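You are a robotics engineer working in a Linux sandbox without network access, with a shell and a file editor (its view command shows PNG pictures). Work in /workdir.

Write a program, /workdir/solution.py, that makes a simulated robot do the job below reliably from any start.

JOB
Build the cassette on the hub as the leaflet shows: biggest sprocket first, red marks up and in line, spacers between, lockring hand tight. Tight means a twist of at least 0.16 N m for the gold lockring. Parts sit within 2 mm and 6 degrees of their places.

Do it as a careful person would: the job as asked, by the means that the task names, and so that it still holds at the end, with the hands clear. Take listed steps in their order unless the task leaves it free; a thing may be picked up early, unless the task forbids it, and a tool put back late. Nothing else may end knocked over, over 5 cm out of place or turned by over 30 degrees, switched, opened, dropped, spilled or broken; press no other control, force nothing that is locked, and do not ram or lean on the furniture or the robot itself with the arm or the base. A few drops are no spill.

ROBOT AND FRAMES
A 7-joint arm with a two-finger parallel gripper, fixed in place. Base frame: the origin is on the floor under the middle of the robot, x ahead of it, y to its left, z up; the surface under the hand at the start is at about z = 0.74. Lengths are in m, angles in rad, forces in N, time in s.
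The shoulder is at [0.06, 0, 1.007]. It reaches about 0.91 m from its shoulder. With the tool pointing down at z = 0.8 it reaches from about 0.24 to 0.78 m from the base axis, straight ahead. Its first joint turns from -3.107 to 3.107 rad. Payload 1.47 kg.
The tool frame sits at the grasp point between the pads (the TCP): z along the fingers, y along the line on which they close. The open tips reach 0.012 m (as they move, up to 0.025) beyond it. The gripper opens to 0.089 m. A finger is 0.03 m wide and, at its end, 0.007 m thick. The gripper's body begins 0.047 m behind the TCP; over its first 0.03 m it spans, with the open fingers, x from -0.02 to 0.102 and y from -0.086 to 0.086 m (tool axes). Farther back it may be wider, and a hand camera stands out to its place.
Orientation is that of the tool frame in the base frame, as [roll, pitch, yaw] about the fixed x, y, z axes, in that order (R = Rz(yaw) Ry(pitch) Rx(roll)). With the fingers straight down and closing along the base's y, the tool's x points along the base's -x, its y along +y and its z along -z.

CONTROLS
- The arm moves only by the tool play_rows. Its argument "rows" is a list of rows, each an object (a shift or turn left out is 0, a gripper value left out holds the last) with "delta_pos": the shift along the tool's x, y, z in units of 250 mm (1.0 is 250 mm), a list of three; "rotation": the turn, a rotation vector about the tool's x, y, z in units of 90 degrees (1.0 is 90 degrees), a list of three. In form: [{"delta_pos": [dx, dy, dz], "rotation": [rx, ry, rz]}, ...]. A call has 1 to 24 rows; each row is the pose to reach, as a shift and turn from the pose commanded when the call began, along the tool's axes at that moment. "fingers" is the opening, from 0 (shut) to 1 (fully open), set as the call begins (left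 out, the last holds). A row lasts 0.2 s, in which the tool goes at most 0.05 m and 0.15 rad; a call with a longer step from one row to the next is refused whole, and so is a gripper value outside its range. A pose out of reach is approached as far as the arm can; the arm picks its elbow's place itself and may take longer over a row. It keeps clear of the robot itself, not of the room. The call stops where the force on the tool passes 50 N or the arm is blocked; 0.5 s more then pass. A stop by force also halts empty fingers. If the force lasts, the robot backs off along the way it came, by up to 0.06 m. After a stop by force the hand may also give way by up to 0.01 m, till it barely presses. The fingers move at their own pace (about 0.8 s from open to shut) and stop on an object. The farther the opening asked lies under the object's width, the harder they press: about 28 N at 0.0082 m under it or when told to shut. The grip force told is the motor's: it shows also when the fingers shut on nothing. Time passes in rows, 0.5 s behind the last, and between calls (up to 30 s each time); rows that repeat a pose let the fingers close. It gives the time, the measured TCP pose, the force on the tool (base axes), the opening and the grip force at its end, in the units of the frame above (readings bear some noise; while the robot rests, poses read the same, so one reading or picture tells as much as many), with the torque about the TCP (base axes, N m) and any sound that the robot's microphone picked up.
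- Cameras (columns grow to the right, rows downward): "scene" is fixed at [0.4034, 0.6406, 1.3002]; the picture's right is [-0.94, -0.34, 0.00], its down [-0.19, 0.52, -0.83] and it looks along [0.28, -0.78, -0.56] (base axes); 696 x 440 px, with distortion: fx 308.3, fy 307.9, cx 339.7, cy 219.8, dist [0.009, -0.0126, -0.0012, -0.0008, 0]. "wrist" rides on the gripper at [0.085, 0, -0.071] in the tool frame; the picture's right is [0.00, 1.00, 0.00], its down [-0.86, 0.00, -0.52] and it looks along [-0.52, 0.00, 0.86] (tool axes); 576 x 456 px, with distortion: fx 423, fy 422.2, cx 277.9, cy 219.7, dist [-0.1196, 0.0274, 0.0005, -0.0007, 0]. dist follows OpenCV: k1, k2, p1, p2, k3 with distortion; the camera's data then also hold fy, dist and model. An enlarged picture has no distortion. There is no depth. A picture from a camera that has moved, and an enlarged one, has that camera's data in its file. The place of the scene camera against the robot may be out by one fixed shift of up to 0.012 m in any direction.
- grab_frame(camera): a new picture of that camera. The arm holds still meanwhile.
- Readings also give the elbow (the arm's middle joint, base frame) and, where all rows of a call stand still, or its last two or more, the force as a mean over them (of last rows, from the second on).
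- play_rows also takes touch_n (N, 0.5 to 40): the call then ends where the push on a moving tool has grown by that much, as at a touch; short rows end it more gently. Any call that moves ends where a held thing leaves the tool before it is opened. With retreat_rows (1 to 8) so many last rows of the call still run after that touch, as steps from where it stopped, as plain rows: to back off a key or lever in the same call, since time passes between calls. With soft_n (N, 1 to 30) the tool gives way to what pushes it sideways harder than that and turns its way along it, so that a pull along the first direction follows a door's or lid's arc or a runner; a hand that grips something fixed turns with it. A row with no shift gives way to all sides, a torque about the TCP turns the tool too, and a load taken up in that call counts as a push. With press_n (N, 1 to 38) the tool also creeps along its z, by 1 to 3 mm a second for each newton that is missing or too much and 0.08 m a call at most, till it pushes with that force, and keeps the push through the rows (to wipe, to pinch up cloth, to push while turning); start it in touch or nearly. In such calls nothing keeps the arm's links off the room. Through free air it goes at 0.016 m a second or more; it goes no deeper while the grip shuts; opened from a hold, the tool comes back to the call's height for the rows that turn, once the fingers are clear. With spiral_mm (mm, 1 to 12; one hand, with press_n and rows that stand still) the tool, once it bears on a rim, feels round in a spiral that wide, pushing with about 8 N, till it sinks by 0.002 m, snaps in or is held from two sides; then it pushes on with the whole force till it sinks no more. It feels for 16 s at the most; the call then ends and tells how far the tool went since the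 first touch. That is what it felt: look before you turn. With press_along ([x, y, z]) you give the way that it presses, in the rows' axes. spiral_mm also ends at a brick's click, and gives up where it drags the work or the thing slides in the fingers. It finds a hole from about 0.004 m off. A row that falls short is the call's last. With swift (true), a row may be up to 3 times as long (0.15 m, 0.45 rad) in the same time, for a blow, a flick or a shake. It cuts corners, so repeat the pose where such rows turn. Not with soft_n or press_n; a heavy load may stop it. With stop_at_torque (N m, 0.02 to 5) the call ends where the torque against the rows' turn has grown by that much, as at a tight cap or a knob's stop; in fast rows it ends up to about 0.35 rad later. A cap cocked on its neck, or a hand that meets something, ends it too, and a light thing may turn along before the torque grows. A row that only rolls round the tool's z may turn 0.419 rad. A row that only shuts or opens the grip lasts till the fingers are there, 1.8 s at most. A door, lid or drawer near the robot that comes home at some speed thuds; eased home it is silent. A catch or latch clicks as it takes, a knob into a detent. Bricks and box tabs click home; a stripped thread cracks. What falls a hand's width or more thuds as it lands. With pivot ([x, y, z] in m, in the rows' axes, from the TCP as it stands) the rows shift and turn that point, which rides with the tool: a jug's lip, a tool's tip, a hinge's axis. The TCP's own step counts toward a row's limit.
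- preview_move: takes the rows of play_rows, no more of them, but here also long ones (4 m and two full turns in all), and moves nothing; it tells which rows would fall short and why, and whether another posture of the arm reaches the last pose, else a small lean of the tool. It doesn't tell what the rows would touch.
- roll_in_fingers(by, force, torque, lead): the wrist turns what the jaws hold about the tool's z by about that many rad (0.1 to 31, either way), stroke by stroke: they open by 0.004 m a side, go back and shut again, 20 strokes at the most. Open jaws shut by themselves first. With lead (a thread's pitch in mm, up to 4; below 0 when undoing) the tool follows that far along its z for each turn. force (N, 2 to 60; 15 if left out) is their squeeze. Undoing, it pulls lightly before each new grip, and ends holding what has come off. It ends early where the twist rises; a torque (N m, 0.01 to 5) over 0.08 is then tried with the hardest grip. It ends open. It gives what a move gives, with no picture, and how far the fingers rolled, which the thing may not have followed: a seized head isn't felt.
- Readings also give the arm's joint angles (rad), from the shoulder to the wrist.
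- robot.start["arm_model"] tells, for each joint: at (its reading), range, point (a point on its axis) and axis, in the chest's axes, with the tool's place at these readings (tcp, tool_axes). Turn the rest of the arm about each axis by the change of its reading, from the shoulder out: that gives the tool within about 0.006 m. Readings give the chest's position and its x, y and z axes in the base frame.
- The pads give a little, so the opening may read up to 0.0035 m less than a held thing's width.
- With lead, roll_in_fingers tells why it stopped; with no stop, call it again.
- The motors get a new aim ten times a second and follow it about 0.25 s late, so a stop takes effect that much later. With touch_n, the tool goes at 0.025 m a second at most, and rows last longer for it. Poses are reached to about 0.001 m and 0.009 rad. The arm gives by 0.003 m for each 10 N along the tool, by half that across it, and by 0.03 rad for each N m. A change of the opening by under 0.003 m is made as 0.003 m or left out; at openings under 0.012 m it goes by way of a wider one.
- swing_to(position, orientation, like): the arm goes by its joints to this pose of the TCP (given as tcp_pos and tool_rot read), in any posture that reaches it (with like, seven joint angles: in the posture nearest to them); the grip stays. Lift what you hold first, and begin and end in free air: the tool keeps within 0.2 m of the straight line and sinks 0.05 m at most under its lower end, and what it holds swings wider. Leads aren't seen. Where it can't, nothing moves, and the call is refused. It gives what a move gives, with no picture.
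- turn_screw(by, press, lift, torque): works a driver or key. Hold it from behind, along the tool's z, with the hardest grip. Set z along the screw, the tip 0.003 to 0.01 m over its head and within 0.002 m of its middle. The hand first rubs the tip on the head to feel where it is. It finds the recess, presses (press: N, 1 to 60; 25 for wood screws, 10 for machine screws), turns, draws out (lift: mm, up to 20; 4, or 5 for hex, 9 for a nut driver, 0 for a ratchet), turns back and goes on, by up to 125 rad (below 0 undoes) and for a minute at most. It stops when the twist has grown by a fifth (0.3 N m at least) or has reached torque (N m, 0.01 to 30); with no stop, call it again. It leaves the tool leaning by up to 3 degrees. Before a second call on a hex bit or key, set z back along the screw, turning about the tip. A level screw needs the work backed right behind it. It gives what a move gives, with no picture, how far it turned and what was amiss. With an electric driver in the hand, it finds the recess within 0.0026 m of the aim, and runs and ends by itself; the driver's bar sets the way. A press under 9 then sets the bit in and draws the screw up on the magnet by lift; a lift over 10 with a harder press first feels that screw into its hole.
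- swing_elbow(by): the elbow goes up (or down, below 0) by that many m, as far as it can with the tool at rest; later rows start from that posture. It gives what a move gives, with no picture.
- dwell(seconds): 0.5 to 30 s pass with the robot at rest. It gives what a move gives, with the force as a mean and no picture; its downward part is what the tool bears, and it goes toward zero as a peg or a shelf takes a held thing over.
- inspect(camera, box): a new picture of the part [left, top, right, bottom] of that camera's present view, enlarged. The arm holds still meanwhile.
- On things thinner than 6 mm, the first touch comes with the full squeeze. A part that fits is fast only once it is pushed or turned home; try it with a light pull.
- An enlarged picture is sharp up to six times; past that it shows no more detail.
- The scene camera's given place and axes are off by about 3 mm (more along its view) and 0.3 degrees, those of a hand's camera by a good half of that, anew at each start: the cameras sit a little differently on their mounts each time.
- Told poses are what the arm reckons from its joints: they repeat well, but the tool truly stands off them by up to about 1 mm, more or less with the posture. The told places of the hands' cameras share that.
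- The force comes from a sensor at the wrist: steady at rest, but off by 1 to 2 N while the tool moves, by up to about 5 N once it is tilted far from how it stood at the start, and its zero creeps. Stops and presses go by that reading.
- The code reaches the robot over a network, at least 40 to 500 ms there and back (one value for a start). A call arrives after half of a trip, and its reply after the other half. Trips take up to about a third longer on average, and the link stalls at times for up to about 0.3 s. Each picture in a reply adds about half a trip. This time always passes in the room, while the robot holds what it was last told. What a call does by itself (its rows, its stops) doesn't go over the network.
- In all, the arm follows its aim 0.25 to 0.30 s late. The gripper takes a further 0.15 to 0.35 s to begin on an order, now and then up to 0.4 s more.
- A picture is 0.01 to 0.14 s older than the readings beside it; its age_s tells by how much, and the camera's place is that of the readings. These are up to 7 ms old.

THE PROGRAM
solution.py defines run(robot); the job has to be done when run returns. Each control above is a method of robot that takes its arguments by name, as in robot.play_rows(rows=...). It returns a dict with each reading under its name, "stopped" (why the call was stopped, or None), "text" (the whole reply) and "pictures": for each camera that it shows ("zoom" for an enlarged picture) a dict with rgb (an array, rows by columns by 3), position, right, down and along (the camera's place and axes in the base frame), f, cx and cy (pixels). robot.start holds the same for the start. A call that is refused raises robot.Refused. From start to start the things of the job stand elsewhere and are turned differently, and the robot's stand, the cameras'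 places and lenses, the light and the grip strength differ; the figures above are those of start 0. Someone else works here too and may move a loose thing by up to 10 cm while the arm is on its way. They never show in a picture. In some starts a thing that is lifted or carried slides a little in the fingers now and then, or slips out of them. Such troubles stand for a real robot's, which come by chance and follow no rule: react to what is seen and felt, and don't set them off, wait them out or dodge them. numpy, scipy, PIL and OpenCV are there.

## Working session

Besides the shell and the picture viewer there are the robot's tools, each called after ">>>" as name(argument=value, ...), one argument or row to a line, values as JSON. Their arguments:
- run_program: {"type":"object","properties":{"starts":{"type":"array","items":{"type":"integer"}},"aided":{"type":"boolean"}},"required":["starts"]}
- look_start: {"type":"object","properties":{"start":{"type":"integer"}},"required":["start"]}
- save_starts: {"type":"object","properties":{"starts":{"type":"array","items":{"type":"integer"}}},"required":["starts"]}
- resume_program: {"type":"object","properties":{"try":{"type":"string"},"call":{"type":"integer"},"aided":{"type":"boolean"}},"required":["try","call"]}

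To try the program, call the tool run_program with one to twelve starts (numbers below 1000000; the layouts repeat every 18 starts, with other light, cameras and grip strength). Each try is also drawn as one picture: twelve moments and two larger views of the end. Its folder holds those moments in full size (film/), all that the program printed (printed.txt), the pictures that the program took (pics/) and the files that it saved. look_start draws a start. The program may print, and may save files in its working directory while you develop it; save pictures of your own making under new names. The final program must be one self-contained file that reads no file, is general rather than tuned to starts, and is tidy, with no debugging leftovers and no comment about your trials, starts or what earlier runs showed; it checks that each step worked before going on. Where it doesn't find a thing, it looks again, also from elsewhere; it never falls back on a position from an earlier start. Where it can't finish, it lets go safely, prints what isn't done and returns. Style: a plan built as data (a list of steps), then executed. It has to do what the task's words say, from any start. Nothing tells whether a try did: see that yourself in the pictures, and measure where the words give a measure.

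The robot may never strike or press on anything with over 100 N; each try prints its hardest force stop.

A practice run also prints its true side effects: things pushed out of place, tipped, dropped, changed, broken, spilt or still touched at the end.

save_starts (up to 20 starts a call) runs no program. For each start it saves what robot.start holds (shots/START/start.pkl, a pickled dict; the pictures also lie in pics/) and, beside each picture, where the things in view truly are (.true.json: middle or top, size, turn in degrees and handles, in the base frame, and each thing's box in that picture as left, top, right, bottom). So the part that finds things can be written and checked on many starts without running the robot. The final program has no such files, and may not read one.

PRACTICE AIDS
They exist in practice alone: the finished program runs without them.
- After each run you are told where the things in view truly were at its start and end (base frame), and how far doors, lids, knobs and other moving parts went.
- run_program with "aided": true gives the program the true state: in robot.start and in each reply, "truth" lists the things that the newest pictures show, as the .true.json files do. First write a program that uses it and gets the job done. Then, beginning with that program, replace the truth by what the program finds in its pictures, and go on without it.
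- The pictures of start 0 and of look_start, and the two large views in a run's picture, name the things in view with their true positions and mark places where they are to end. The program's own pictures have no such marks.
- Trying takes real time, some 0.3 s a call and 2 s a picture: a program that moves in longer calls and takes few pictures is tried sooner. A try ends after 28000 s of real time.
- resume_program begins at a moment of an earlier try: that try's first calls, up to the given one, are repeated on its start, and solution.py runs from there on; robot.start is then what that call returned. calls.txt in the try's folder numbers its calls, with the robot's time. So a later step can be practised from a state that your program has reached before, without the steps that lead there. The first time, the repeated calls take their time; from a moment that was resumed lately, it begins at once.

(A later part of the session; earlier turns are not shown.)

>>> run_program(
  starts=[6012,6013,6014,6015,6016,6017,7008,7009,7010,7013,7016,7017],
)

```text
start 6012: the program ran to its end; ended at 966 s after 446 calls; force stops 0; side effects: none; picture: runs/081_start6012/film.png
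truly, at the start (base frame, m): twenty-one tooth sprocket middle [0.326, 0.022, 0.777], turned -108.0 degrees; blue spacer middle [0.299, -0.325, 0.771], turned -85.0 degrees; nineteen tooth sprocket middle [0.32, -0.092, 0.777], turned -105.0 degrees; blue spacer middle [0.305, -0.389, 0.771], turned -85.0 degrees; seventeen tooth sprocket middle [0.316, -0.194, 0.777], turned -69.0 degrees; blue spacer middle [0.31, -0.453, 0.771], turned -85.0 degrees; sixteen tooth sprocket middle [0.438, 0.022, 0.777], turned -120.0 degrees; blue spacer middle [0.362, -0.319, 0.771], turned -85.0 degrees; fifteen tooth sprocket middle [0.426, -0.078, 0.777], turned -84.0 degrees; blue spacer middle [0.368, -0.383, 0.771], turned -85.0 degrees; fourteen tooth sprocket middle [0.418, -0.18, 0.777], turned -75.0 degrees; blue spacer middle [0.374, -0.447, 0.771], turned -85.0 degrees; thirteen tooth sprocket middle [0.532, 0.012, 0.777], turned -113.0 degrees; blue spacer middle [0.426, -0.313, 0.771], turned -85.0 degrees; twelve tooth sprocket middle [0.522, -0.084, 0.777], turned -122.0 degrees; blue spacer middle [0.432, -0.377, 0.771], turned -85.0 degrees
truly, at the end (base frame, m): twenty-one tooth sprocket middle [0.552, -0.34, 0.825], turned -90.0 degrees; blue spacer middle [0.553, -0.341, 0.852], turned -30.0 degrees; nineteen tooth sprocket middle [0.552, -0.34, 0.829], turned -89.0 degrees; seventeen tooth sprocket middle [0.552, -0.34, 0.833], turned -90.0 degrees; blue spacer middle [0.553, -0.34, 0.856], turned -30.0 degrees; sixteen tooth sprocket middle [0.552, -0.34, 0.837], turned -90.0 degrees; fifteen tooth sprocket middle [0.552, -0.34, 0.842], turned -89.0 degrees; fourteen tooth sprocket middle [0.552, -0.34, 0.846], turned -90.0 degrees; thirteen tooth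 sprocket middle [0.552, -0.34, 0.85], turned -90.0 degrees; twelve tooth sprocket middle [0.552, -0.34, 0.854], turned -90.0 degrees; eleven tooth sprocket middle [0.552, -0.34, 0.858], turned -90.0 degrees; gold lockring middle [0.553, -0.34, 0.862], turned 21.0 degrees; spacer board middle [0.368, -0.383, 0.757], turned -85.0 degrees; leaflet middle [0.77, -0.188, 0.873], turned -98.0 degrees; white parts box lid flap middle [0.432, -0.507, 0.741], turned to 0.0 degrees (shut 90.0, open 0.0); sprocket board middle [0.422, -0.084, 0.76], turned -91.0 degrees
truly, parts that move: white parts box lid flap turns from 90 (shut) to 0 (open) degrees: 0 at the start, 0 to 0 on the way, 0 at the end
The cassette is built and its lockring is tight.

start 6013: the program ran to its end; ended at 796 s after 443 calls; force stops 0; side effects: none; picture: runs/081_start6013/film.png
truly, at the start (base frame, m): twenty-one tooth sprocket middle [0.183, 0.34, 0.777], turned -61.0 degrees; blue spacer middle [0.4, 0.101, 0.771], turned -43.0 degrees; nineteen tooth sprocket middle [0.262, 0.258, 0.777], turned -58.0 degrees; blue spacer middle [0.447, 0.058, 0.771], turned -43.0 degrees; seventeen tooth sprocket middle [0.334, 0.186, 0.777], turned -22.0 degrees; blue spacer middle [0.494, 0.015, 0.771], turned -43.0 degrees; sixteen tooth sprocket middle [0.259, 0.422, 0.777], turned -72.0 degrees; blue spacer middle [0.443, 0.149, 0.771], turned -43.0 degrees; fifteen tooth sprocket middle [0.324, 0.345, 0.777], turned -37.0 degrees; blue spacer middle [0.491, 0.105, 0.771], turned -43.0 degrees; fourteen tooth sprocket middle [0.393, 0.27, 0.777], turned -28.0 degrees; blue spacer middle [0.538, 0.062, 0.771], turned -43.0 degrees; thirteen tooth sprocket middle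 [0.33, 0.484, 0.777], turned -66.0 degrees; blue spacer middle [0.487, 0.196, 0.771], turned -43.0 degrees; twelve tooth sprocket middle [0.393, 0.412, 0.777], turned -75.0 degrees; blue spacer middle [0.534, 0.152, 0.771], turned -43.0 degrees
truly, at the end (base frame, m): twenty-one tooth sprocket middle [0.596, 0.256, 0.825], turned -45.0 degrees; blue spacer middle [0.596, 0.255, 0.852], turned -60.0 degrees; nineteen tooth sprocket middle [0.595, 0.256, 0.829], turned -44.0 degrees; seventeen tooth sprocket middle [0.596, 0.256, 0.833], turned -45.0 degrees; blue spacer middle [0.596, 0.256, 0.856], turned -58.0 degrees; sixteen tooth sprocket middle [0.595, 0.256, 0.837], turned -45.0 degrees; fifteen tooth sprocket middle [0.595, 0.256, 0.842], turned -44.0 degrees; fourteen tooth sprocket middle [0.595, 0.256, 0.846], turned -44.0 degrees; thirteen tooth sprocket middle [0.595, 0.256, 0.85], turned -45.0 degrees; twelve tooth sprocket middle [0.596, 0.256, 0.854], turned -45.0 degrees; eleven tooth sprocket middle [0.595, 0.256, 0.858], turned -45.0 degrees; gold lockring middle [0.596, 0.257, 0.862], turned 57.0 degrees; spacer board middle [0.49, 0.106, 0.757], turned -43.0 degrees; leaflet middle [0.628, 0.486, 0.873], turned -49.0 degrees; white parts box lid flap middle [0.629, 0.053, 0.741], turned to 0.0 degrees (shut 90.0, open 0.0); sprocket board middle [0.325, 0.338, 0.76], turned -44.0 degrees
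truly, parts that move: white parts box lid flap turns from 90 (shut) to 0 (open) degrees: 0 at the start, 0 to 0 on the way, 0 at the end
The cassette is built and its lockring is tight.

start 6014: the program ran to its end; ended at 892 s after 438 calls; force stops 0; side effects: none; picture: runs/081_start6014/film.png
truly, at the start (base frame, m): twenty-one tooth sprocket middle [0.26, 0.403, 0.777], turned -62.0 degrees; blue spacer middle [0.441, 0.131, 0.771], turned -43.0 degrees; nineteen tooth sprocket middle [0.336, 0.318, 0.777], turned -60.0 degrees; blue spacer middle [0.487, 0.087, 0.771], turned -43.0 degrees; seventeen tooth sprocket middle [0.406, 0.244, 0.777], turned -24.0 degrees; blue spacer middle [0.534, 0.044, 0.771], turned -43.0 degrees; sixteen tooth sprocket middle [0.339, 0.482, 0.777], turned -74.0 degrees; blue spacer middle [0.484, 0.178, 0.771], turned -43.0 degrees; fifteen tooth sprocket middle [0.401, 0.404, 0.777], turned -39.0 degrees; blue spacer middle [0.531, 0.134, 0.771], turned -43.0 degrees; fourteen tooth sprocket middle [0.468, 0.326, 0.777], turned -30.0 degrees; blue spacer middle [0.578, 0.09, 0.771], turned -43.0 degrees; thirteen tooth sprocket middle [0.411, 0.542, 0.777], turned -68.0 degrees; blue spacer middle [0.528, 0.225, 0.771], turned -43.0 degrees; twelve tooth sprocket middle [0.473, 0.468, 0.777], turned -77.0 degrees; blue spacer middle [0.575, 0.181, 0.771], turned -43.0 degrees
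truly, at the end (base frame, m): twenty-one tooth sprocket middle [0.631, 0.291, 0.825], turned -45.0 degrees; nineteen tooth sprocket middle [0.631, 0.292, 0.829], turned -45.0 degrees; blue spacer middle [0.631, 0.291, 0.852], turned -60.0 degrees; seventeen tooth sprocket middle [0.631, 0.291, 0.833], turned -45.0 degrees; blue spacer middle [0.632, 0.292, 0.856], turned 30.0 degrees; sixteen tooth sprocket middle [0.631, 0.291, 0.837], turned -45.0 degrees; fifteen tooth sprocket middle [0.631, 0.292, 0.842], turned -44.0 degrees; fourteen tooth sprocket middle [0.631, 0.291, 0.846], turned -45.0 degrees; thirteen tooth sprocket middle [0.631, 0.291, 0.85], turned -45.0 degrees; twelve tooth sprocket middle [0.631, 0.291, 0.854], turned -45.0 degrees; eleven tooth sprocket middle [0.631, 0.291, 0.858], turned -45.0 degrees; gold lockring middle [0.631, 0.291, 0.862], turned -8.0 degrees; spacer board middle [0.531, 0.134, 0.757], turned -43.0 degrees; white parts box lid flap middle [0.664, 0.088, 0.741], turned to 0.0 degrees (shut 90.0, open 0.0); sprocket board middle [0.402, 0.396, 0.76], turned -46.0 degrees; white parts box lid middle [0.724, 0.029, 0.741], turned to -0.0 degrees (shut 90.0, open 0.0)
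truly, parts that move: white parts box lid flap turns from 90 (shut) to 0 (open) degrees: 0 at the start, 0 to 0 on the way, 0 at the end; white parts box lid turns from 90 (shut) to 0 (open) degrees: -0 at the start, -0 to -0 on the way, -0 at the end
The cassette is built and its lockring is tight.

start 6015: the program ran to its end; ended at 905 s after 488 calls; force stops 0; side effects: none; picture: runs/081_start6015/film.png
truly, at the start (base frame, m): twenty-one tooth sprocket middle [0.366, 0.298, 0.777], turned -61.0 degrees; blue spacer middle [0.595, 0.083, 0.771], turned -44.0 degrees; nineteen tooth sprocket middle [0.444, 0.215, 0.777], turned -59.0 degrees; blue spacer middle [0.642, 0.039, 0.771], turned -44.0 degrees; seventeen tooth sprocket middle [0.515, 0.142, 0.777], turned -23.0 degrees; blue spacer middle [0.688, -0.006, 0.771], turned -44.0 degrees; sixteen tooth sprocket middle [0.444, 0.379, 0.777], turned -73.0 degrees; blue spacer middle [0.64, 0.129, 0.771], turned -44.0 degrees; fifteen tooth sprocket middle [0.508, 0.302, 0.777], turned -38.0 degrees; blue spacer middle [0.686, 0.085, 0.771], turned -44.0 degrees; fourteen tooth sprocket middle [0.576, 0.226, 0.777], turned -29.0 degrees; blue spacer middle [0.732, 0.041, 0.771], turned -44.0 degrees; thirteen tooth sprocket middle [0.515, 0.44, 0.777], turned -66.0 degrees; blue spacer middle [0.684, 0.175, 0.771], turned -44.0 degrees; twelve tooth sprocket middle [0.578, 0.367, 0.777], turned -76.0 degrees; blue spacer middle [0.73, 0.131, 0.771], turned -44.0 degrees
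truly, at the end (base frame, m): twenty-one tooth sprocket middle [0.772, 0.221, 0.825], turned -45.0 degrees; blue spacer middle [0.773, 0.221, 0.852], turned 20.0 degrees; nineteen tooth sprocket middle [0.772, 0.221, 0.829], turned -44.0 degrees; seventeen tooth sprocket middle [0.772, 0.221, 0.833], turned -46.0 degrees; blue spacer middle [0.772, 0.22, 0.856], turned -70.0 degrees; sixteen tooth sprocket middle [0.772, 0.221, 0.837], turned -45.0 degrees; fifteen tooth sprocket middle [0.772, 0.221, 0.842], turned -45.0 degrees; fourteen tooth sprocket middle [0.772, 0.221, 0.846], turned -45.0 degrees; thirteen tooth sprocket middle [0.772, 0.221, 0.85], turned -45.0 degrees; twelve tooth sprocket middle [0.772, 0.22, 0.854], turned -45.0 degrees; eleven tooth sprocket middle [0.772, 0.221, 0.858], turned -45.0 degrees; gold lockring middle [0.772, 0.22, 0.862], turned -96.0 degrees; spacer board middle [0.685, 0.085, 0.757], turned -44.0 degrees; sprocket board middle [0.509, 0.294, 0.76], turned -45.0 degrees; white parts box lid flap middle [0.805, 0.018, 0.741], turned to 0.0 degrees (shut 90.0, open 0.0); leaflet middle [0.873, 0.414, 0.873], turned -44.0 degrees
truly, parts that move: white parts box lid flap turns from 90 (shut) to 0 (open) degrees: 0 at the start, 0 to 0 on the way, 0 at the end
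The cassette is built and its lockring is tight.

start 6016: the program ran to its end; ended at 796 s after 439 calls; force stops 0; side effects: none; picture: runs/081_start6016/film.png
truly, at the start (base frame, m): twenty-one tooth sprocket middle [0.256, 0.424, 0.777], turned -67.0 degrees; blue spacer middle [0.481, 0.188, 0.771], turned -45.0 degrees; nineteen tooth sprocket middle [0.326, 0.333, 0.777], turned -65.0 degrees; blue spacer middle [0.526, 0.143, 0.771], turned -45.0 degrees; seventeen tooth sprocket middle [0.389, 0.253, 0.777], turned -29.0 degrees; blue spacer middle [0.571, 0.098, 0.771], turned -45.0 degrees; sixteen tooth sprocket middle [0.342, 0.496, 0.777], turned -79.0 degrees; blue spacer middle [0.526, 0.234, 0.771], turned -45.0 degrees; fifteen tooth sprocket middle [0.397, 0.413, 0.777], turned -44.0 degrees; blue spacer middle [0.571, 0.188, 0.771], turned -45.0 degrees; fourteen tooth sprocket middle [0.457, 0.33, 0.777], turned -35.0 degrees; blue spacer middle [0.616, 0.143, 0.771], turned -45.0 degrees; thirteen tooth sprocket middle [0.419, 0.55, 0.777], turned -72.0 degrees; blue spacer middle [0.571, 0.279, 0.771], turned -45.0 degrees; twelve tooth sprocket middle [0.474, 0.471, 0.777], turned -82.0 degrees; blue spacer middle [0.616, 0.234, 0.771], turned -45.0 degrees
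truly, at the end (base frame, m): twenty-one tooth sprocket middle [0.666, 0.327, 0.825], turned -45.0 degrees; blue spacer middle [0.666, 0.326, 0.852], turned -59.0 degrees; nineteen tooth sprocket middle [0.666, 0.327, 0.829], turned -45.0 degrees; seventeen tooth sprocket middle [0.666, 0.327, 0.833], turned -45.0 degrees; blue spacer middle [0.666, 0.326, 0.856], turned -60.0 degrees; sixteen tooth sprocket middle [0.666, 0.327, 0.837], turned -45.0 degrees; fifteen tooth sprocket middle [0.666, 0.327, 0.842], turned -45.0 degrees; fourteen tooth sprocket middle [0.666, 0.327, 0.846], turned -45.0 degrees; thirteen tooth sprocket middle [0.666, 0.327, 0.85], turned -46.0 degrees; twelve tooth sprocket middle [0.666, 0.327, 0.854], turned -45.0 degrees; eleven tooth sprocket middle [0.666, 0.327, 0.858], turned -45.0 degrees; gold lockring middle [0.666, 0.327, 0.862], turned 75.0 degrees; spacer board middle [0.571, 0.189, 0.757], turned -45.0 degrees; sprocket board middle [0.398, 0.406, 0.76], turned -51.0 degrees; white parts box lid flap middle [0.699, 0.124, 0.741], turned to 0.0 degrees (shut 90.0, open 0.0); white parts box lid middle [0.759, 0.064, 0.741], turned to -0.0 degrees (shut 90.0, open 0.0)
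truly, parts that move: white parts box lid flap turns from 90 (shut) to 0 (open) degrees: 0 at the start, 0 to 0 on the way, 0 at the end; white parts box lid turns from 90 (shut) to 0 (open) degrees: -0 at the start, -0 to -0 on the way, -0 at the end
The cassette is built and its lockring is tight.

start 6017: the program ran to its end; ended at 826 s after 443 calls; force stops 0; side effects: none; picture: runs/081_start6017/film.png
truly, at the start (base frame, m): twenty-one tooth sprocket middle [0.339, 0.104, 0.777], turned -107.0 degrees; blue spacer middle [0.305, -0.201, 0.771], turned -94.0 degrees; nineteen tooth sprocket middle [0.335, -0.01, 0.777], turned -104.0 degrees; blue spacer middle [0.301, -0.265, 0.771], turned -94.0 degrees; seventeen tooth sprocket middle [0.333, -0.112, 0.777], turned -68.0 degrees; blue spacer middle [0.297, -0.329, 0.771], turned -94.0 degrees; sixteen tooth sprocket middle [0.451, 0.106, 0.777], turned -119.0 degrees; blue spacer middle [0.369, -0.205, 0.771], turned -94.0 degrees; fifteen tooth sprocket middle [0.441, 0.006, 0.777], turned -83.0 degrees; blue spacer middle [0.365, -0.269, 0.771], turned -94.0 degrees; fourteen tooth sprocket middle [0.435, -0.096, 0.777], turned -74.0 degrees; blue spacer middle [0.361, -0.333, 0.771], turned -94.0 degrees; thirteen tooth sprocket middle [0.545, 0.098, 0.777], turned -112.0 degrees; blue spacer middle [0.433, -0.209, 0.771], turned -94.0 degrees; twelve tooth sprocket middle [0.537, 0.002, 0.777], turned -121.0 degrees; blue spacer middle [0.429, -0.273, 0.771], turned -94.0 degrees
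truly, at the end (base frame, m): twenty-one tooth sprocket middle [0.552, -0.24, 0.825], turned -90.0 degrees; nineteen tooth sprocket middle [0.552, -0.24, 0.829], turned -90.0 degrees; blue spacer middle [0.552, -0.241, 0.852], turned -121.0 degrees; seventeen tooth sprocket middle [0.552, -0.24, 0.833], turned -90.0 degrees; blue spacer middle [0.552, -0.241, 0.856], turned -120.0 degrees; sixteen tooth sprocket middle [0.552, -0.24, 0.837], turned -90.0 degrees; fifteen tooth sprocket middle [0.552, -0.24, 0.842], turned -90.0 degrees; fourteen tooth sprocket middle [0.552, -0.24, 0.846], turned -91.0 degrees; thirteen tooth sprocket middle [0.552, -0.24, 0.85], turned -91.0 degrees; twelve tooth sprocket middle [0.552, -0.24, 0.854], turned -90.0 degrees; eleven tooth sprocket middle [0.552, -0.24, 0.858], turned -90.0 degrees; gold lockring middle [0.552, -0.241, 0.862], turned -64.0 degrees; leaflet middle [0.725, -0.1, 0.873], turned -83.0 degrees; spacer board middle [0.365, -0.269, 0.757], turned -94.0 degrees; white parts box lid flap middle [0.432, -0.407, 0.741], turned to 0.0 degrees (shut 90.0, open 0.0); white parts box right lid wing middle [0.536, -0.489, 0.741], turned to 0.0 degrees (shut 90.0, open 0.0)
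truly, parts that move: white parts box lid flap turns from 90 (shut) to 0 (open) degrees: 0 at the start, 0 to 0 on the way, 0 at the end; white parts box right lid wing turns from 90 (shut) to 0 (open) degrees: 0 at the start, 0 to 0 on the way, 0 at the end
The cassette is built and its lockring is tight.

start 7008: the program ran to its end; ended at 804 s after 443 calls; force stops 0; side effects: none; picture: runs/081_start7008/film.png
truly, at the start (base frame, m): twenty-one tooth sprocket middle [0.281, 0.3, 0.777], turned -62.0 degrees; blue spacer middle [0.501, 0.056, 0.771], turned -38.0 degrees; nineteen tooth sprocket middle [0.357, 0.215, 0.777], turned -60.0 degrees; blue spacer middle [0.552, 0.016, 0.771], turned -38.0 degrees; seventeen tooth sprocket middle [0.427, 0.141, 0.777], turned -24.0 degrees; blue spacer middle [0.602, -0.024, 0.771], turned -38.0 degrees; sixteen tooth sprocket middle [0.36, 0.379, 0.777], turned -74.0 degrees; blue spacer middle [0.541, 0.106, 0.771], turned -38.0 degrees; fifteen tooth sprocket middle [0.422, 0.301, 0.777], turned -39.0 degrees; blue spacer middle [0.591, 0.066, 0.771], turned -38.0 degrees; fourteen tooth sprocket middle [0.489, 0.223, 0.777], turned -30.0 degrees; blue spacer middle [0.641, 0.026, 0.771], turned -38.0 degrees; thirteen tooth sprocket middle [0.433, 0.439, 0.777], turned -68.0 degrees; blue spacer middle [0.581, 0.156, 0.771], turned -38.0 degrees; twelve tooth sprocket middle [0.494, 0.365, 0.777], turned -77.0 degrees; blue spacer middle [0.631, 0.116, 0.771], turned -38.0 degrees
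truly, at the end (base frame, m): twenty-one tooth sprocket middle [0.701, 0.221, 0.825], turned -46.0 degrees; blue spacer middle [0.701, 0.22, 0.852], turned -70.0 degrees; nineteen tooth sprocket middle [0.701, 0.221, 0.829], turned -45.0 degrees; seventeen tooth sprocket middle [0.701, 0.221, 0.833], turned -45.0 degrees; blue spacer middle [0.702, 0.221, 0.856], turned 20.0 degrees; sixteen tooth sprocket middle [0.702, 0.221, 0.837], turned -44.0 degrees; fifteen tooth sprocket middle [0.702, 0.221, 0.842], turned -45.0 degrees; fourteen tooth sprocket middle [0.701, 0.221, 0.846], turned -45.0 degrees; thirteen tooth sprocket middle [0.701, 0.221, 0.85], turned -46.0 degrees; twelve tooth sprocket middle [0.702, 0.221, 0.854], turned -45.0 degrees; eleven tooth sprocket middle [0.702, 0.221, 0.858], turned -45.0 degrees; gold lockring middle [0.702, 0.22, 0.862], turned -62.0 degrees; spacer board middle [0.591, 0.066, 0.757], turned -38.0 degrees; sprocket board middle [0.423, 0.294, 0.76], turned -46.0 degrees; white parts box lid flap middle [0.735, 0.018, 0.741], turned to 0.0 degrees (shut 90.0, open 0.0); leaflet middle [0.776, 0.453, 0.873], turned -63.0 degrees
truly, parts that move: white parts box lid flap turns from 90 (shut) to 0 (open) degrees: 0 at the start, 0 to 0 on the way, 0 at the end
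The cassette is built and its lockring is tight.

start 7009: the program ran to its end; ended at 911 s after 466 calls; force stops 0; side effects: none; picture: runs/081_start7009/film.png
truly, at the start (base frame, m): twenty-one tooth sprocket middle [0.378, 0.313, 0.777], turned -62.0 degrees; blue spacer middle [0.584, 0.062, 0.771], turned -39.0 degrees; nineteen tooth sprocket middle [0.456, 0.23, 0.777], turned -59.0 degrees; blue spacer middle [0.633, 0.021, 0.771], turned -39.0 degrees; seventeen tooth sprocket middle [0.527, 0.156, 0.777], turned -23.0 degrees; blue spacer middle [0.683, -0.019, 0.771], turned -39.0 degrees; sixteen tooth sprocket middle [0.456, 0.394, 0.777], turned -74.0 degrees; blue spacer middle [0.624, 0.112, 0.771], turned -39.0 degrees; fifteen tooth sprocket middle [0.52, 0.316, 0.777], turned -38.0 degrees; blue spacer middle [0.674, 0.071, 0.771], turned -39.0 degrees; fourteen tooth sprocket middle [0.588, 0.24, 0.777], turned -29.0 degrees; blue spacer middle [0.723, 0.03, 0.771], turned -39.0 degrees; thirteen tooth sprocket middle [0.528, 0.455, 0.777], turned -67.0 degrees; blue spacer middle [0.665, 0.161, 0.771], turned -39.0 degrees; twelve tooth sprocket middle [0.59, 0.381, 0.777], turned -76.0 degrees; blue spacer middle [0.714, 0.121, 0.771], turned -39.0 degrees
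truly, at the end (base frame, m): twenty-one tooth sprocket middle [0.772, 0.221, 0.825], turned -45.0 degrees; blue spacer middle [0.773, 0.221, 0.852], turned 19.0 degrees; nineteen tooth sprocket middle [0.772, 0.221, 0.829], turned -44.0 degrees; seventeen tooth sprocket middle [0.772, 0.221, 0.833], turned -45.0 degrees; blue spacer middle [0.772, 0.22, 0.856], turned -71.0 degrees; sixteen tooth sprocket middle [0.772, 0.221, 0.837], turned -45.0 degrees; fifteen tooth sprocket middle [0.772, 0.221, 0.842], turned -45.0 degrees; fourteen tooth sprocket middle [0.772, 0.221, 0.846], turned -45.0 degrees; thirteen tooth sprocket middle [0.772, 0.221, 0.85], turned -45.0 degrees; twelve tooth sprocket middle [0.772, 0.221, 0.854], turned -45.0 degrees; eleven tooth sprocket middle [0.772, 0.221, 0.858], turned -45.0 degrees; gold lockring middle [0.772, 0.22, 0.862], turned -141.0 degrees; spacer board middle [0.673, 0.071, 0.757], turned -39.0 degrees; sprocket board middle [0.521, 0.309, 0.76], turned -45.0 degrees; white parts box lid flap middle [0.805, 0.018, 0.741], turned to 0.0 degrees (shut 90.0, open 0.0); leaflet middle [0.875, 0.432, 0.873], turned -34.0 degrees
truly, parts that move: white parts box lid flap turns from 90 (shut) to 0 (open) degrees: 0 at the start, 0 to 0 on the way, 0 at the end
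The cassette is built and its lockring is tight.

start 7010: the program ran to its end; ended at 1028 s after 470 calls; force stops 0; side effects: none; picture: runs/081_start7010/film.png
truly, at the start (base frame, m): twenty-one tooth sprocket middle [0.308, 0.054, 0.777], turned -105.0 degrees; blue spacer middle [0.321, -0.272, 0.771], turned -88.0 degrees; nineteen tooth sprocket middle [0.308, -0.06, 0.777], turned -102.0 degrees; blue spacer middle [0.323, -0.336, 0.771], turned -88.0 degrees; seventeen tooth sprocket middle [0.309, -0.162, 0.777], turned -66.0 degrees; blue spacer middle [0.325, -0.4, 0.771], turned -88.0 degrees; sixteen tooth sprocket middle [0.42, 0.059, 0.777], turned -117.0 degrees; blue spacer middle [0.385, -0.27, 0.771], turned -88.0 degrees; fifteen tooth sprocket middle [0.413, -0.041, 0.777], turned -81.0 degrees; blue spacer middle [0.387, -0.334, 0.771], turned -88.0 degrees; fourteen tooth sprocket middle [0.41, -0.143, 0.777], turned -72.0 degrees; blue spacer middle [0.389, -0.397, 0.771], turned -88.0 degrees; thirteen tooth sprocket middle [0.514, 0.054, 0.777], turned -110.0 degrees; blue spacer middle [0.449, -0.267, 0.771], turned -88.0 degrees; twelve tooth sprocket middle [0.509, -0.042, 0.777], turned -119.0 degrees; blue spacer middle [0.451, -0.331, 0.771], turned -88.0 degrees
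truly, at the end (base frame, m): twenty-one tooth sprocket middle [0.552, -0.29, 0.825], turned -89.0 degrees; nineteen tooth sprocket middle [0.552, -0.29, 0.829], turned -91.0 degrees; blue spacer middle [0.552, -0.29, 0.852], turned -30.0 degrees; seventeen tooth sprocket middle [0.552, -0.29, 0.833], turned -91.0 degrees; blue spacer middle [0.552, -0.29, 0.856], turned -30.0 degrees; sixteen tooth sprocket middle [0.552, -0.29, 0.837], turned -90.0 degrees; fifteen tooth sprocket middle [0.552, -0.29, 0.842], turned -90.0 degrees; fourteen tooth sprocket middle [0.552, -0.29, 0.846], turned -91.0 degrees; thirteen tooth sprocket middle [0.552, -0.29, 0.85], turned -90.0 degrees; twelve tooth sprocket middle [0.552, -0.29, 0.854], turned -90.0 degrees; eleven tooth sprocket middle [0.552, -0.29, 0.858], turned -90.0 degrees; gold lockring middle [0.552, -0.29, 0.862], turned 9.0 degrees; spacer board middle [0.387, -0.333, 0.757], turned -88.0 degrees; leaflet middle [0.79, -0.201, 0.873], turned -107.0 degrees; white parts box lid flap middle [0.432, -0.457, 0.741], turned to 0.0 degrees (shut 90.0, open 0.0); sprocket board middle [0.409, -0.047, 0.76], turned -88.0 degrees
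truly, parts that move: white parts box lid flap turns from 90 (shut) to 0 (open) degrees: 0 at the start, 0 to 0 on the way, 0 at the end
The cassette is built and its lockring is tight.

start 7013: the program ran to its end; ended at 1223 s after 570 calls; force stops 0; side effects: none; picture: runs/081_start7013/film.png
truly, at the start (base frame, m): twenty-one tooth sprocket middle [0.364, 0.379, 0.777], turned -64.0 degrees; blue spacer middle [0.574, 0.151, 0.771], turned -43.0 degrees; nineteen tooth sprocket middle [0.438, 0.293, 0.777], turned -62.0 degrees; blue spacer middle [0.621, 0.108, 0.771], turned -43.0 degrees; seventeen tooth sprocket middle [0.505, 0.216, 0.777], turned -26.0 degrees; blue spacer middle [0.668, 0.064, 0.771], turned -43.0 degrees; sixteen tooth sprocket middle [0.445, 0.457, 0.777], turned -76.0 degrees; blue spacer middle [0.618, 0.198, 0.771], turned -43.0 degrees; fifteen tooth sprocket middle [0.505, 0.376, 0.777], turned -40.0 degrees; blue spacer middle [0.665, 0.155, 0.771], turned -43.0 degrees; fourteen tooth sprocket middle [0.57, 0.297, 0.777], turned -32.0 degrees; blue spacer middle [0.711, 0.111, 0.771], turned -43.0 degrees; thirteen tooth sprocket middle [0.52, 0.514, 0.777], turned -69.0 degrees; blue spacer middle [0.661, 0.245, 0.771], turned -43.0 degrees; twelve tooth sprocket middle [0.579, 0.438, 0.777], turned -79.0 degrees; blue spacer middle [0.708, 0.202, 0.771], turned -43.0 degrees
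truly, at the end (base frame, m): twenty-one tooth sprocket middle [0.772, 0.292, 0.825], turned -45.0 degrees; blue spacer middle [0.773, 0.291, 0.852], turned -70.0 degrees; nineteen tooth sprocket middle [0.772, 0.291, 0.829], turned -45.0 degrees; seventeen tooth sprocket middle [0.772, 0.292, 0.833], turned -45.0 degrees; blue spacer middle [0.772, 0.291, 0.856], turned -70.0 degrees; sixteen tooth sprocket middle [0.772, 0.291, 0.837], turned -45.0 degrees; fifteen tooth sprocket middle [0.772, 0.291, 0.842], turned -44.0 degrees; fourteen tooth sprocket middle [0.772, 0.292, 0.846], turned -45.0 degrees; thirteen tooth sprocket middle [0.772, 0.292, 0.85], turned -45.0 degrees; twelve tooth sprocket middle [0.772, 0.291, 0.854], turned -45.0 degrees; eleven tooth sprocket middle [0.772, 0.292, 0.858], turned -45.0 degrees; gold lockring middle [0.773, 0.291, 0.862], turned -45.0 degrees; spacer board middle [0.664, 0.155, 0.757], turned -43.0 degrees; sprocket board middle [0.506, 0.369, 0.76], turned -47.0 degrees; white parts box lid flap middle [0.805, 0.089, 0.741], turned to 0.0 degrees (shut 90.0, open 0.0); white parts box left lid wing middle [0.79, -0.043, 0.741], turned to 0.0 degrees (shut 90.0, open 0.0)
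truly, parts that move: white parts box lid flap turns from 90 (shut) to 0 (open) degrees: 0 at the start, 0 to 0 on the way, 0 at the end; white parts box left lid wing turns from 90 (shut) to 0 (open) degrees: 0 at the start, 0 to 0 on the way, 0 at the end
Trying to put on the 11-tooth sprocket: the 11-tooth sprocket isn't in the hand
Trying to put on the 11-tooth sprocket: it slipped out of the fingers
Trying to put on the 11-tooth sprocket: the 11-tooth sprocket has to be gripped afresh
Trying to screw the lockring tight: the fingers aren't on the lockring
Trying to screw the lockring tight: it slipped out of the fingers
The cassette is built and its lockring is tight.

start 7016: the program ran to its end; ended at 919 s after 516 calls; force stops 0; side effects: none; picture: runs/081_start7016/film.png
truly, at the start (base frame, m): twenty-one tooth sprocket middle [0.366, 0.376, 0.777], turned -66.0 degrees; blue spacer middle [0.578, 0.138, 0.771], turned -43.0 degrees; nineteen tooth sprocket middle [0.437, 0.287, 0.777], turned -64.0 degrees; blue spacer middle [0.625, 0.094, 0.771], turned -43.0 degrees; seventeen tooth sprocket middle [0.502, 0.209, 0.777], turned -27.0 degrees; blue spacer middle [0.672, 0.05, 0.771], turned -43.0 degrees; sixteen tooth sprocket middle [0.45, 0.451, 0.777], turned -78.0 degrees; blue spacer middle [0.621, 0.184, 0.771], turned -43.0 degrees; fifteen tooth sprocket middle [0.507, 0.368, 0.777], turned -42.0 degrees; blue spacer middle [0.668, 0.141, 0.771], turned -43.0 degrees; fourteen tooth sprocket middle [0.569, 0.287, 0.777], turned -33.0 degrees; blue spacer middle [0.715, 0.097, 0.771], turned -43.0 degrees; thirteen tooth sprocket middle [0.526, 0.506, 0.777], turned -71.0 degrees; blue spacer middle [0.665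, 0.231, 0.771], turned -43.0 degrees; twelve tooth sprocket middle [0.583, 0.428, 0.777], turned -81.0 degrees; blue spacer middle [0.712, 0.188, 0.771], turned -43.0 degrees
truly, at the end (base frame, m): twenty-one tooth sprocket middle [0.772, 0.291, 0.825], turned -45.0 degrees; nineteen tooth sprocket middle [0.772, 0.291, 0.829], turned -45.0 degrees; seventeen tooth sprocket middle [0.772, 0.291, 0.833], turned -45.0 degrees; blue spacer middle [0.773, 0.292, 0.856], turned 20.0 degrees; sixteen tooth sprocket middle [0.772, 0.292, 0.837], turned -45.0 degrees; fifteen tooth sprocket middle [0.772, 0.292, 0.842], turned -45.0 degrees; fourteen tooth sprocket middle [0.772, 0.292, 0.846], turned -46.0 degrees; thirteen tooth sprocket middle [0.772, 0.291, 0.85], turned -45.0 degrees; twelve tooth sprocket middle [0.772, 0.292, 0.854], turned -45.0 degrees; eleven tooth sprocket middle [0.772, 0.291, 0.858], turned -45.0 degrees; gold lockring middle [0.773, 0.291, 0.862], turned -26.0 degrees; spacer board middle [0.668, 0.141, 0.757], turned -43.0 degrees; sprocket board middle [0.508, 0.361, 0.76], turned -49.0 degrees; white parts box lid flap middle [0.805, 0.089, 0.741], turned to 0.0 degrees (shut 90.0, open 0.0); white parts box left lid wing middle [0.79, -0.043, 0.741], turned to 0.0 degrees (shut 90.0, open 0.0); white parts box lid middle [0.865, 0.029, 0.741], turned to -0.0 degrees (shut 90.0, open 0.0)
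truly, parts that move: white parts box lid flap turns from 90 (shut) to 0 (open) degrees: 0 at the start, 0 to 0 on the way, 0 at the end; white parts box left lid wing turns from 90 (shut) to 0 (open) degrees: 0 at the start, 0 to 0 on the way, 0 at the end; white parts box lid turns from 90 (shut) to 0 (open) degrees: -0 at the start, -0 to -0 on the way, -0 at the end
The cassette is built and its lockring is tight.

start 7017: the program ran to its end; ended at 852 s after 466 calls; force stops 0; side effects: none; picture: runs/081_start7017/film.png
truly, at the start (base frame, m): twenty-one tooth sprocket middle [0.322, 0.392, 0.777], turned -64.0 degrees; blue spacer middle [0.527, 0.134, 0.771], turned -37.0 degrees; nineteen tooth sprocket middle [0.396, 0.306, 0.777], turned -61.0 degrees; blue spacer middle [0.578, 0.095, 0.771], turned -37.0 degrees; seventeen tooth sprocket middle [0.464, 0.23, 0.777], turned -25.0 degrees; blue spacer middle [0.629, 0.057, 0.771], turned -37.0 degrees; sixteen tooth sprocket middle [0.403, 0.47, 0.777], turned -76.0 degrees; blue spacer middle [0.565, 0.185, 0.771], turned -37.0 degrees; fifteen tooth sprocket middle [0.463, 0.39, 0.777], turned -40.0 degrees; blue spacer middle [0.616, 0.147, 0.771], turned -37.0 degrees; fourteen tooth sprocket middle [0.528, 0.31, 0.777], turned -31.0 degrees; blue spacer middle [0.668, 0.109, 0.771], turned -37.0 degrees; thirteen tooth sprocket middle [0.477, 0.528, 0.777], turned -69.0 degrees; blue spacer middle [0.603, 0.236, 0.771], turned -37.0 degrees; twelve tooth sprocket middle [0.537, 0.452, 0.777], turned -78.0 degrees; blue spacer middle [0.654, 0.198, 0.771], turned -37.0 degrees
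truly, at the end (base frame, m): twenty-one tooth sprocket middle [0.701, 0.291, 0.825], turned -45.0 degrees; blue spacer middle [0.702, 0.291, 0.852], turned 20.0 degrees; nineteen tooth sprocket middle [0.701, 0.291, 0.829], turned -45.0 degrees; seventeen tooth sprocket middle [0.702, 0.292, 0.833], turned -44.0 degrees; blue spacer middle [0.702, 0.291, 0.856], turned -70.0 degrees; sixteen tooth sprocket middle [0.701, 0.292, 0.837], turned -44.0 degrees; fifteen tooth sprocket middle [0.701, 0.291, 0.842], turned -45.0 degrees; fourteen tooth sprocket middle [0.701, 0.292, 0.846], turned -46.0 degrees; thirteen tooth sprocket middle [0.701, 0.292, 0.85], turned -45.0 degrees; twelve tooth sprocket middle [0.702, 0.292, 0.854], turned -45.0 degrees; eleven tooth sprocket middle [0.702, 0.292, 0.858], turned -45.0 degrees; gold lockring middle [0.702, 0.291, 0.862], turned -21.0 degrees; spacer board middle [0.616, 0.147, 0.757], turned -37.0 degrees; sprocket board middle [0.464, 0.382, 0.76], turned -47.0 degrees; white parts box lid flap middle [0.735, 0.089, 0.741], turned to 0.0 degrees (shut 90.0, open 0.0); leaflet middle [0.789, 0.505, 0.873], turned -56.0 degrees
truly, parts that move: white parts box lid flap turns from 90 (shut) to 0 (open) degrees: 0 at the start, 0 to 0 on the way, 0 at the end
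The cassette is built and its lockring is tight.
```

```bash
cd /workdir && cmp solution.py my/final_v9.py && echo same && python -m py_compile solution.py && wc -l solution.py && ls runs | tail -15 && ls runs/081_start7013 && cat runs/081_start7013/printed.txt | tail -40
```

```text
same
1602 solution.py
078_start4040
079_start4033
080_start4035
081_start6012
081_start6013
081_start6014
081_start6015
081_start6016
081_start6017
081_start7008
081_start7009
081_start7010
081_start7013
081_start7016
081_start7017
calls.txt
film
film.png
pics
printed.txt
solution.py
Trying to put on the 11-tooth sprocket: the 11-tooth sprocket isn't in the hand
Trying to put on the 11-tooth sprocket: it slipped out of the fingers
Trying to put on the 11-tooth sprocket: the 11-tooth sprocket has to be gripped afresh
Trying to screw the lockring tight: the fingers aren't on the lockring
Trying to screw the lockring tight: it slipped out of the fingers
The cassette is built and its lockring is tight.
```

View /workdir/runs/081_start7013/film.png

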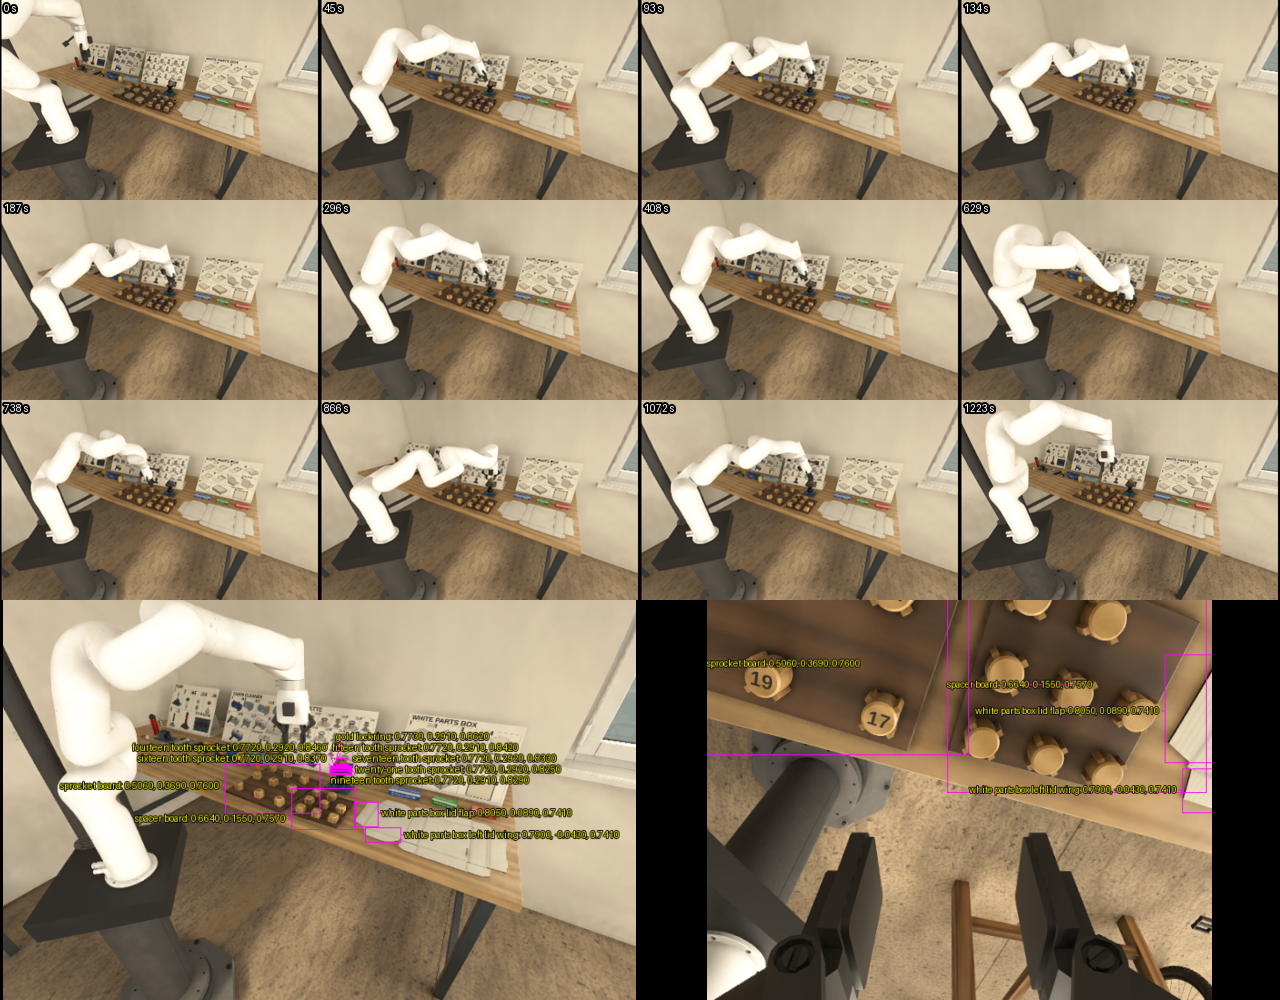

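```bash
cd /workdir && for d in runs/081_*; do cmp -s $d/solution.py solution.py && s=same || s=DIFFERENT; echo "$d $s lines=$(wc -l < $d/printed.txt) :: $(tail -1 $d/printed.txt)"; done
```

```text
runs/081_start6012 same lines=1 :: The cassette is built and its lockring is tight.
runs/081_start6013 same lines=1 :: The cassette is built and its lockring is tight.
runs/081_start6014 same lines=1 :: The cassette is built and its lockring is tight.
runs/081_start6015 same lines=1 :: The cassette is built and its lockring is tight.
runs/081_start6016 same lines=1 :: The cassette is built and its lockring is tight.
runs/081_start6017 same lines=1 :: The cassette is built and its lockring is tight.
runs/081_start7008 same lines=1 :: The cassette is built and its lockring is tight.
runs/081_start7009 same lines=1 :: The cassette is built and its lockring is tight.
runs/081_start7010 same lines=1 :: The cassette is built and its lockring is tight.
runs/081_start7013 same lines=6 :: The cassette is built and its lockring is tight.
runs/081_start7016 same lines=1 :: The cassette is built and its lockring is tight.
runs/081_start7017 same lines=1 :: The cassette is built and its lockring is tight.
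```

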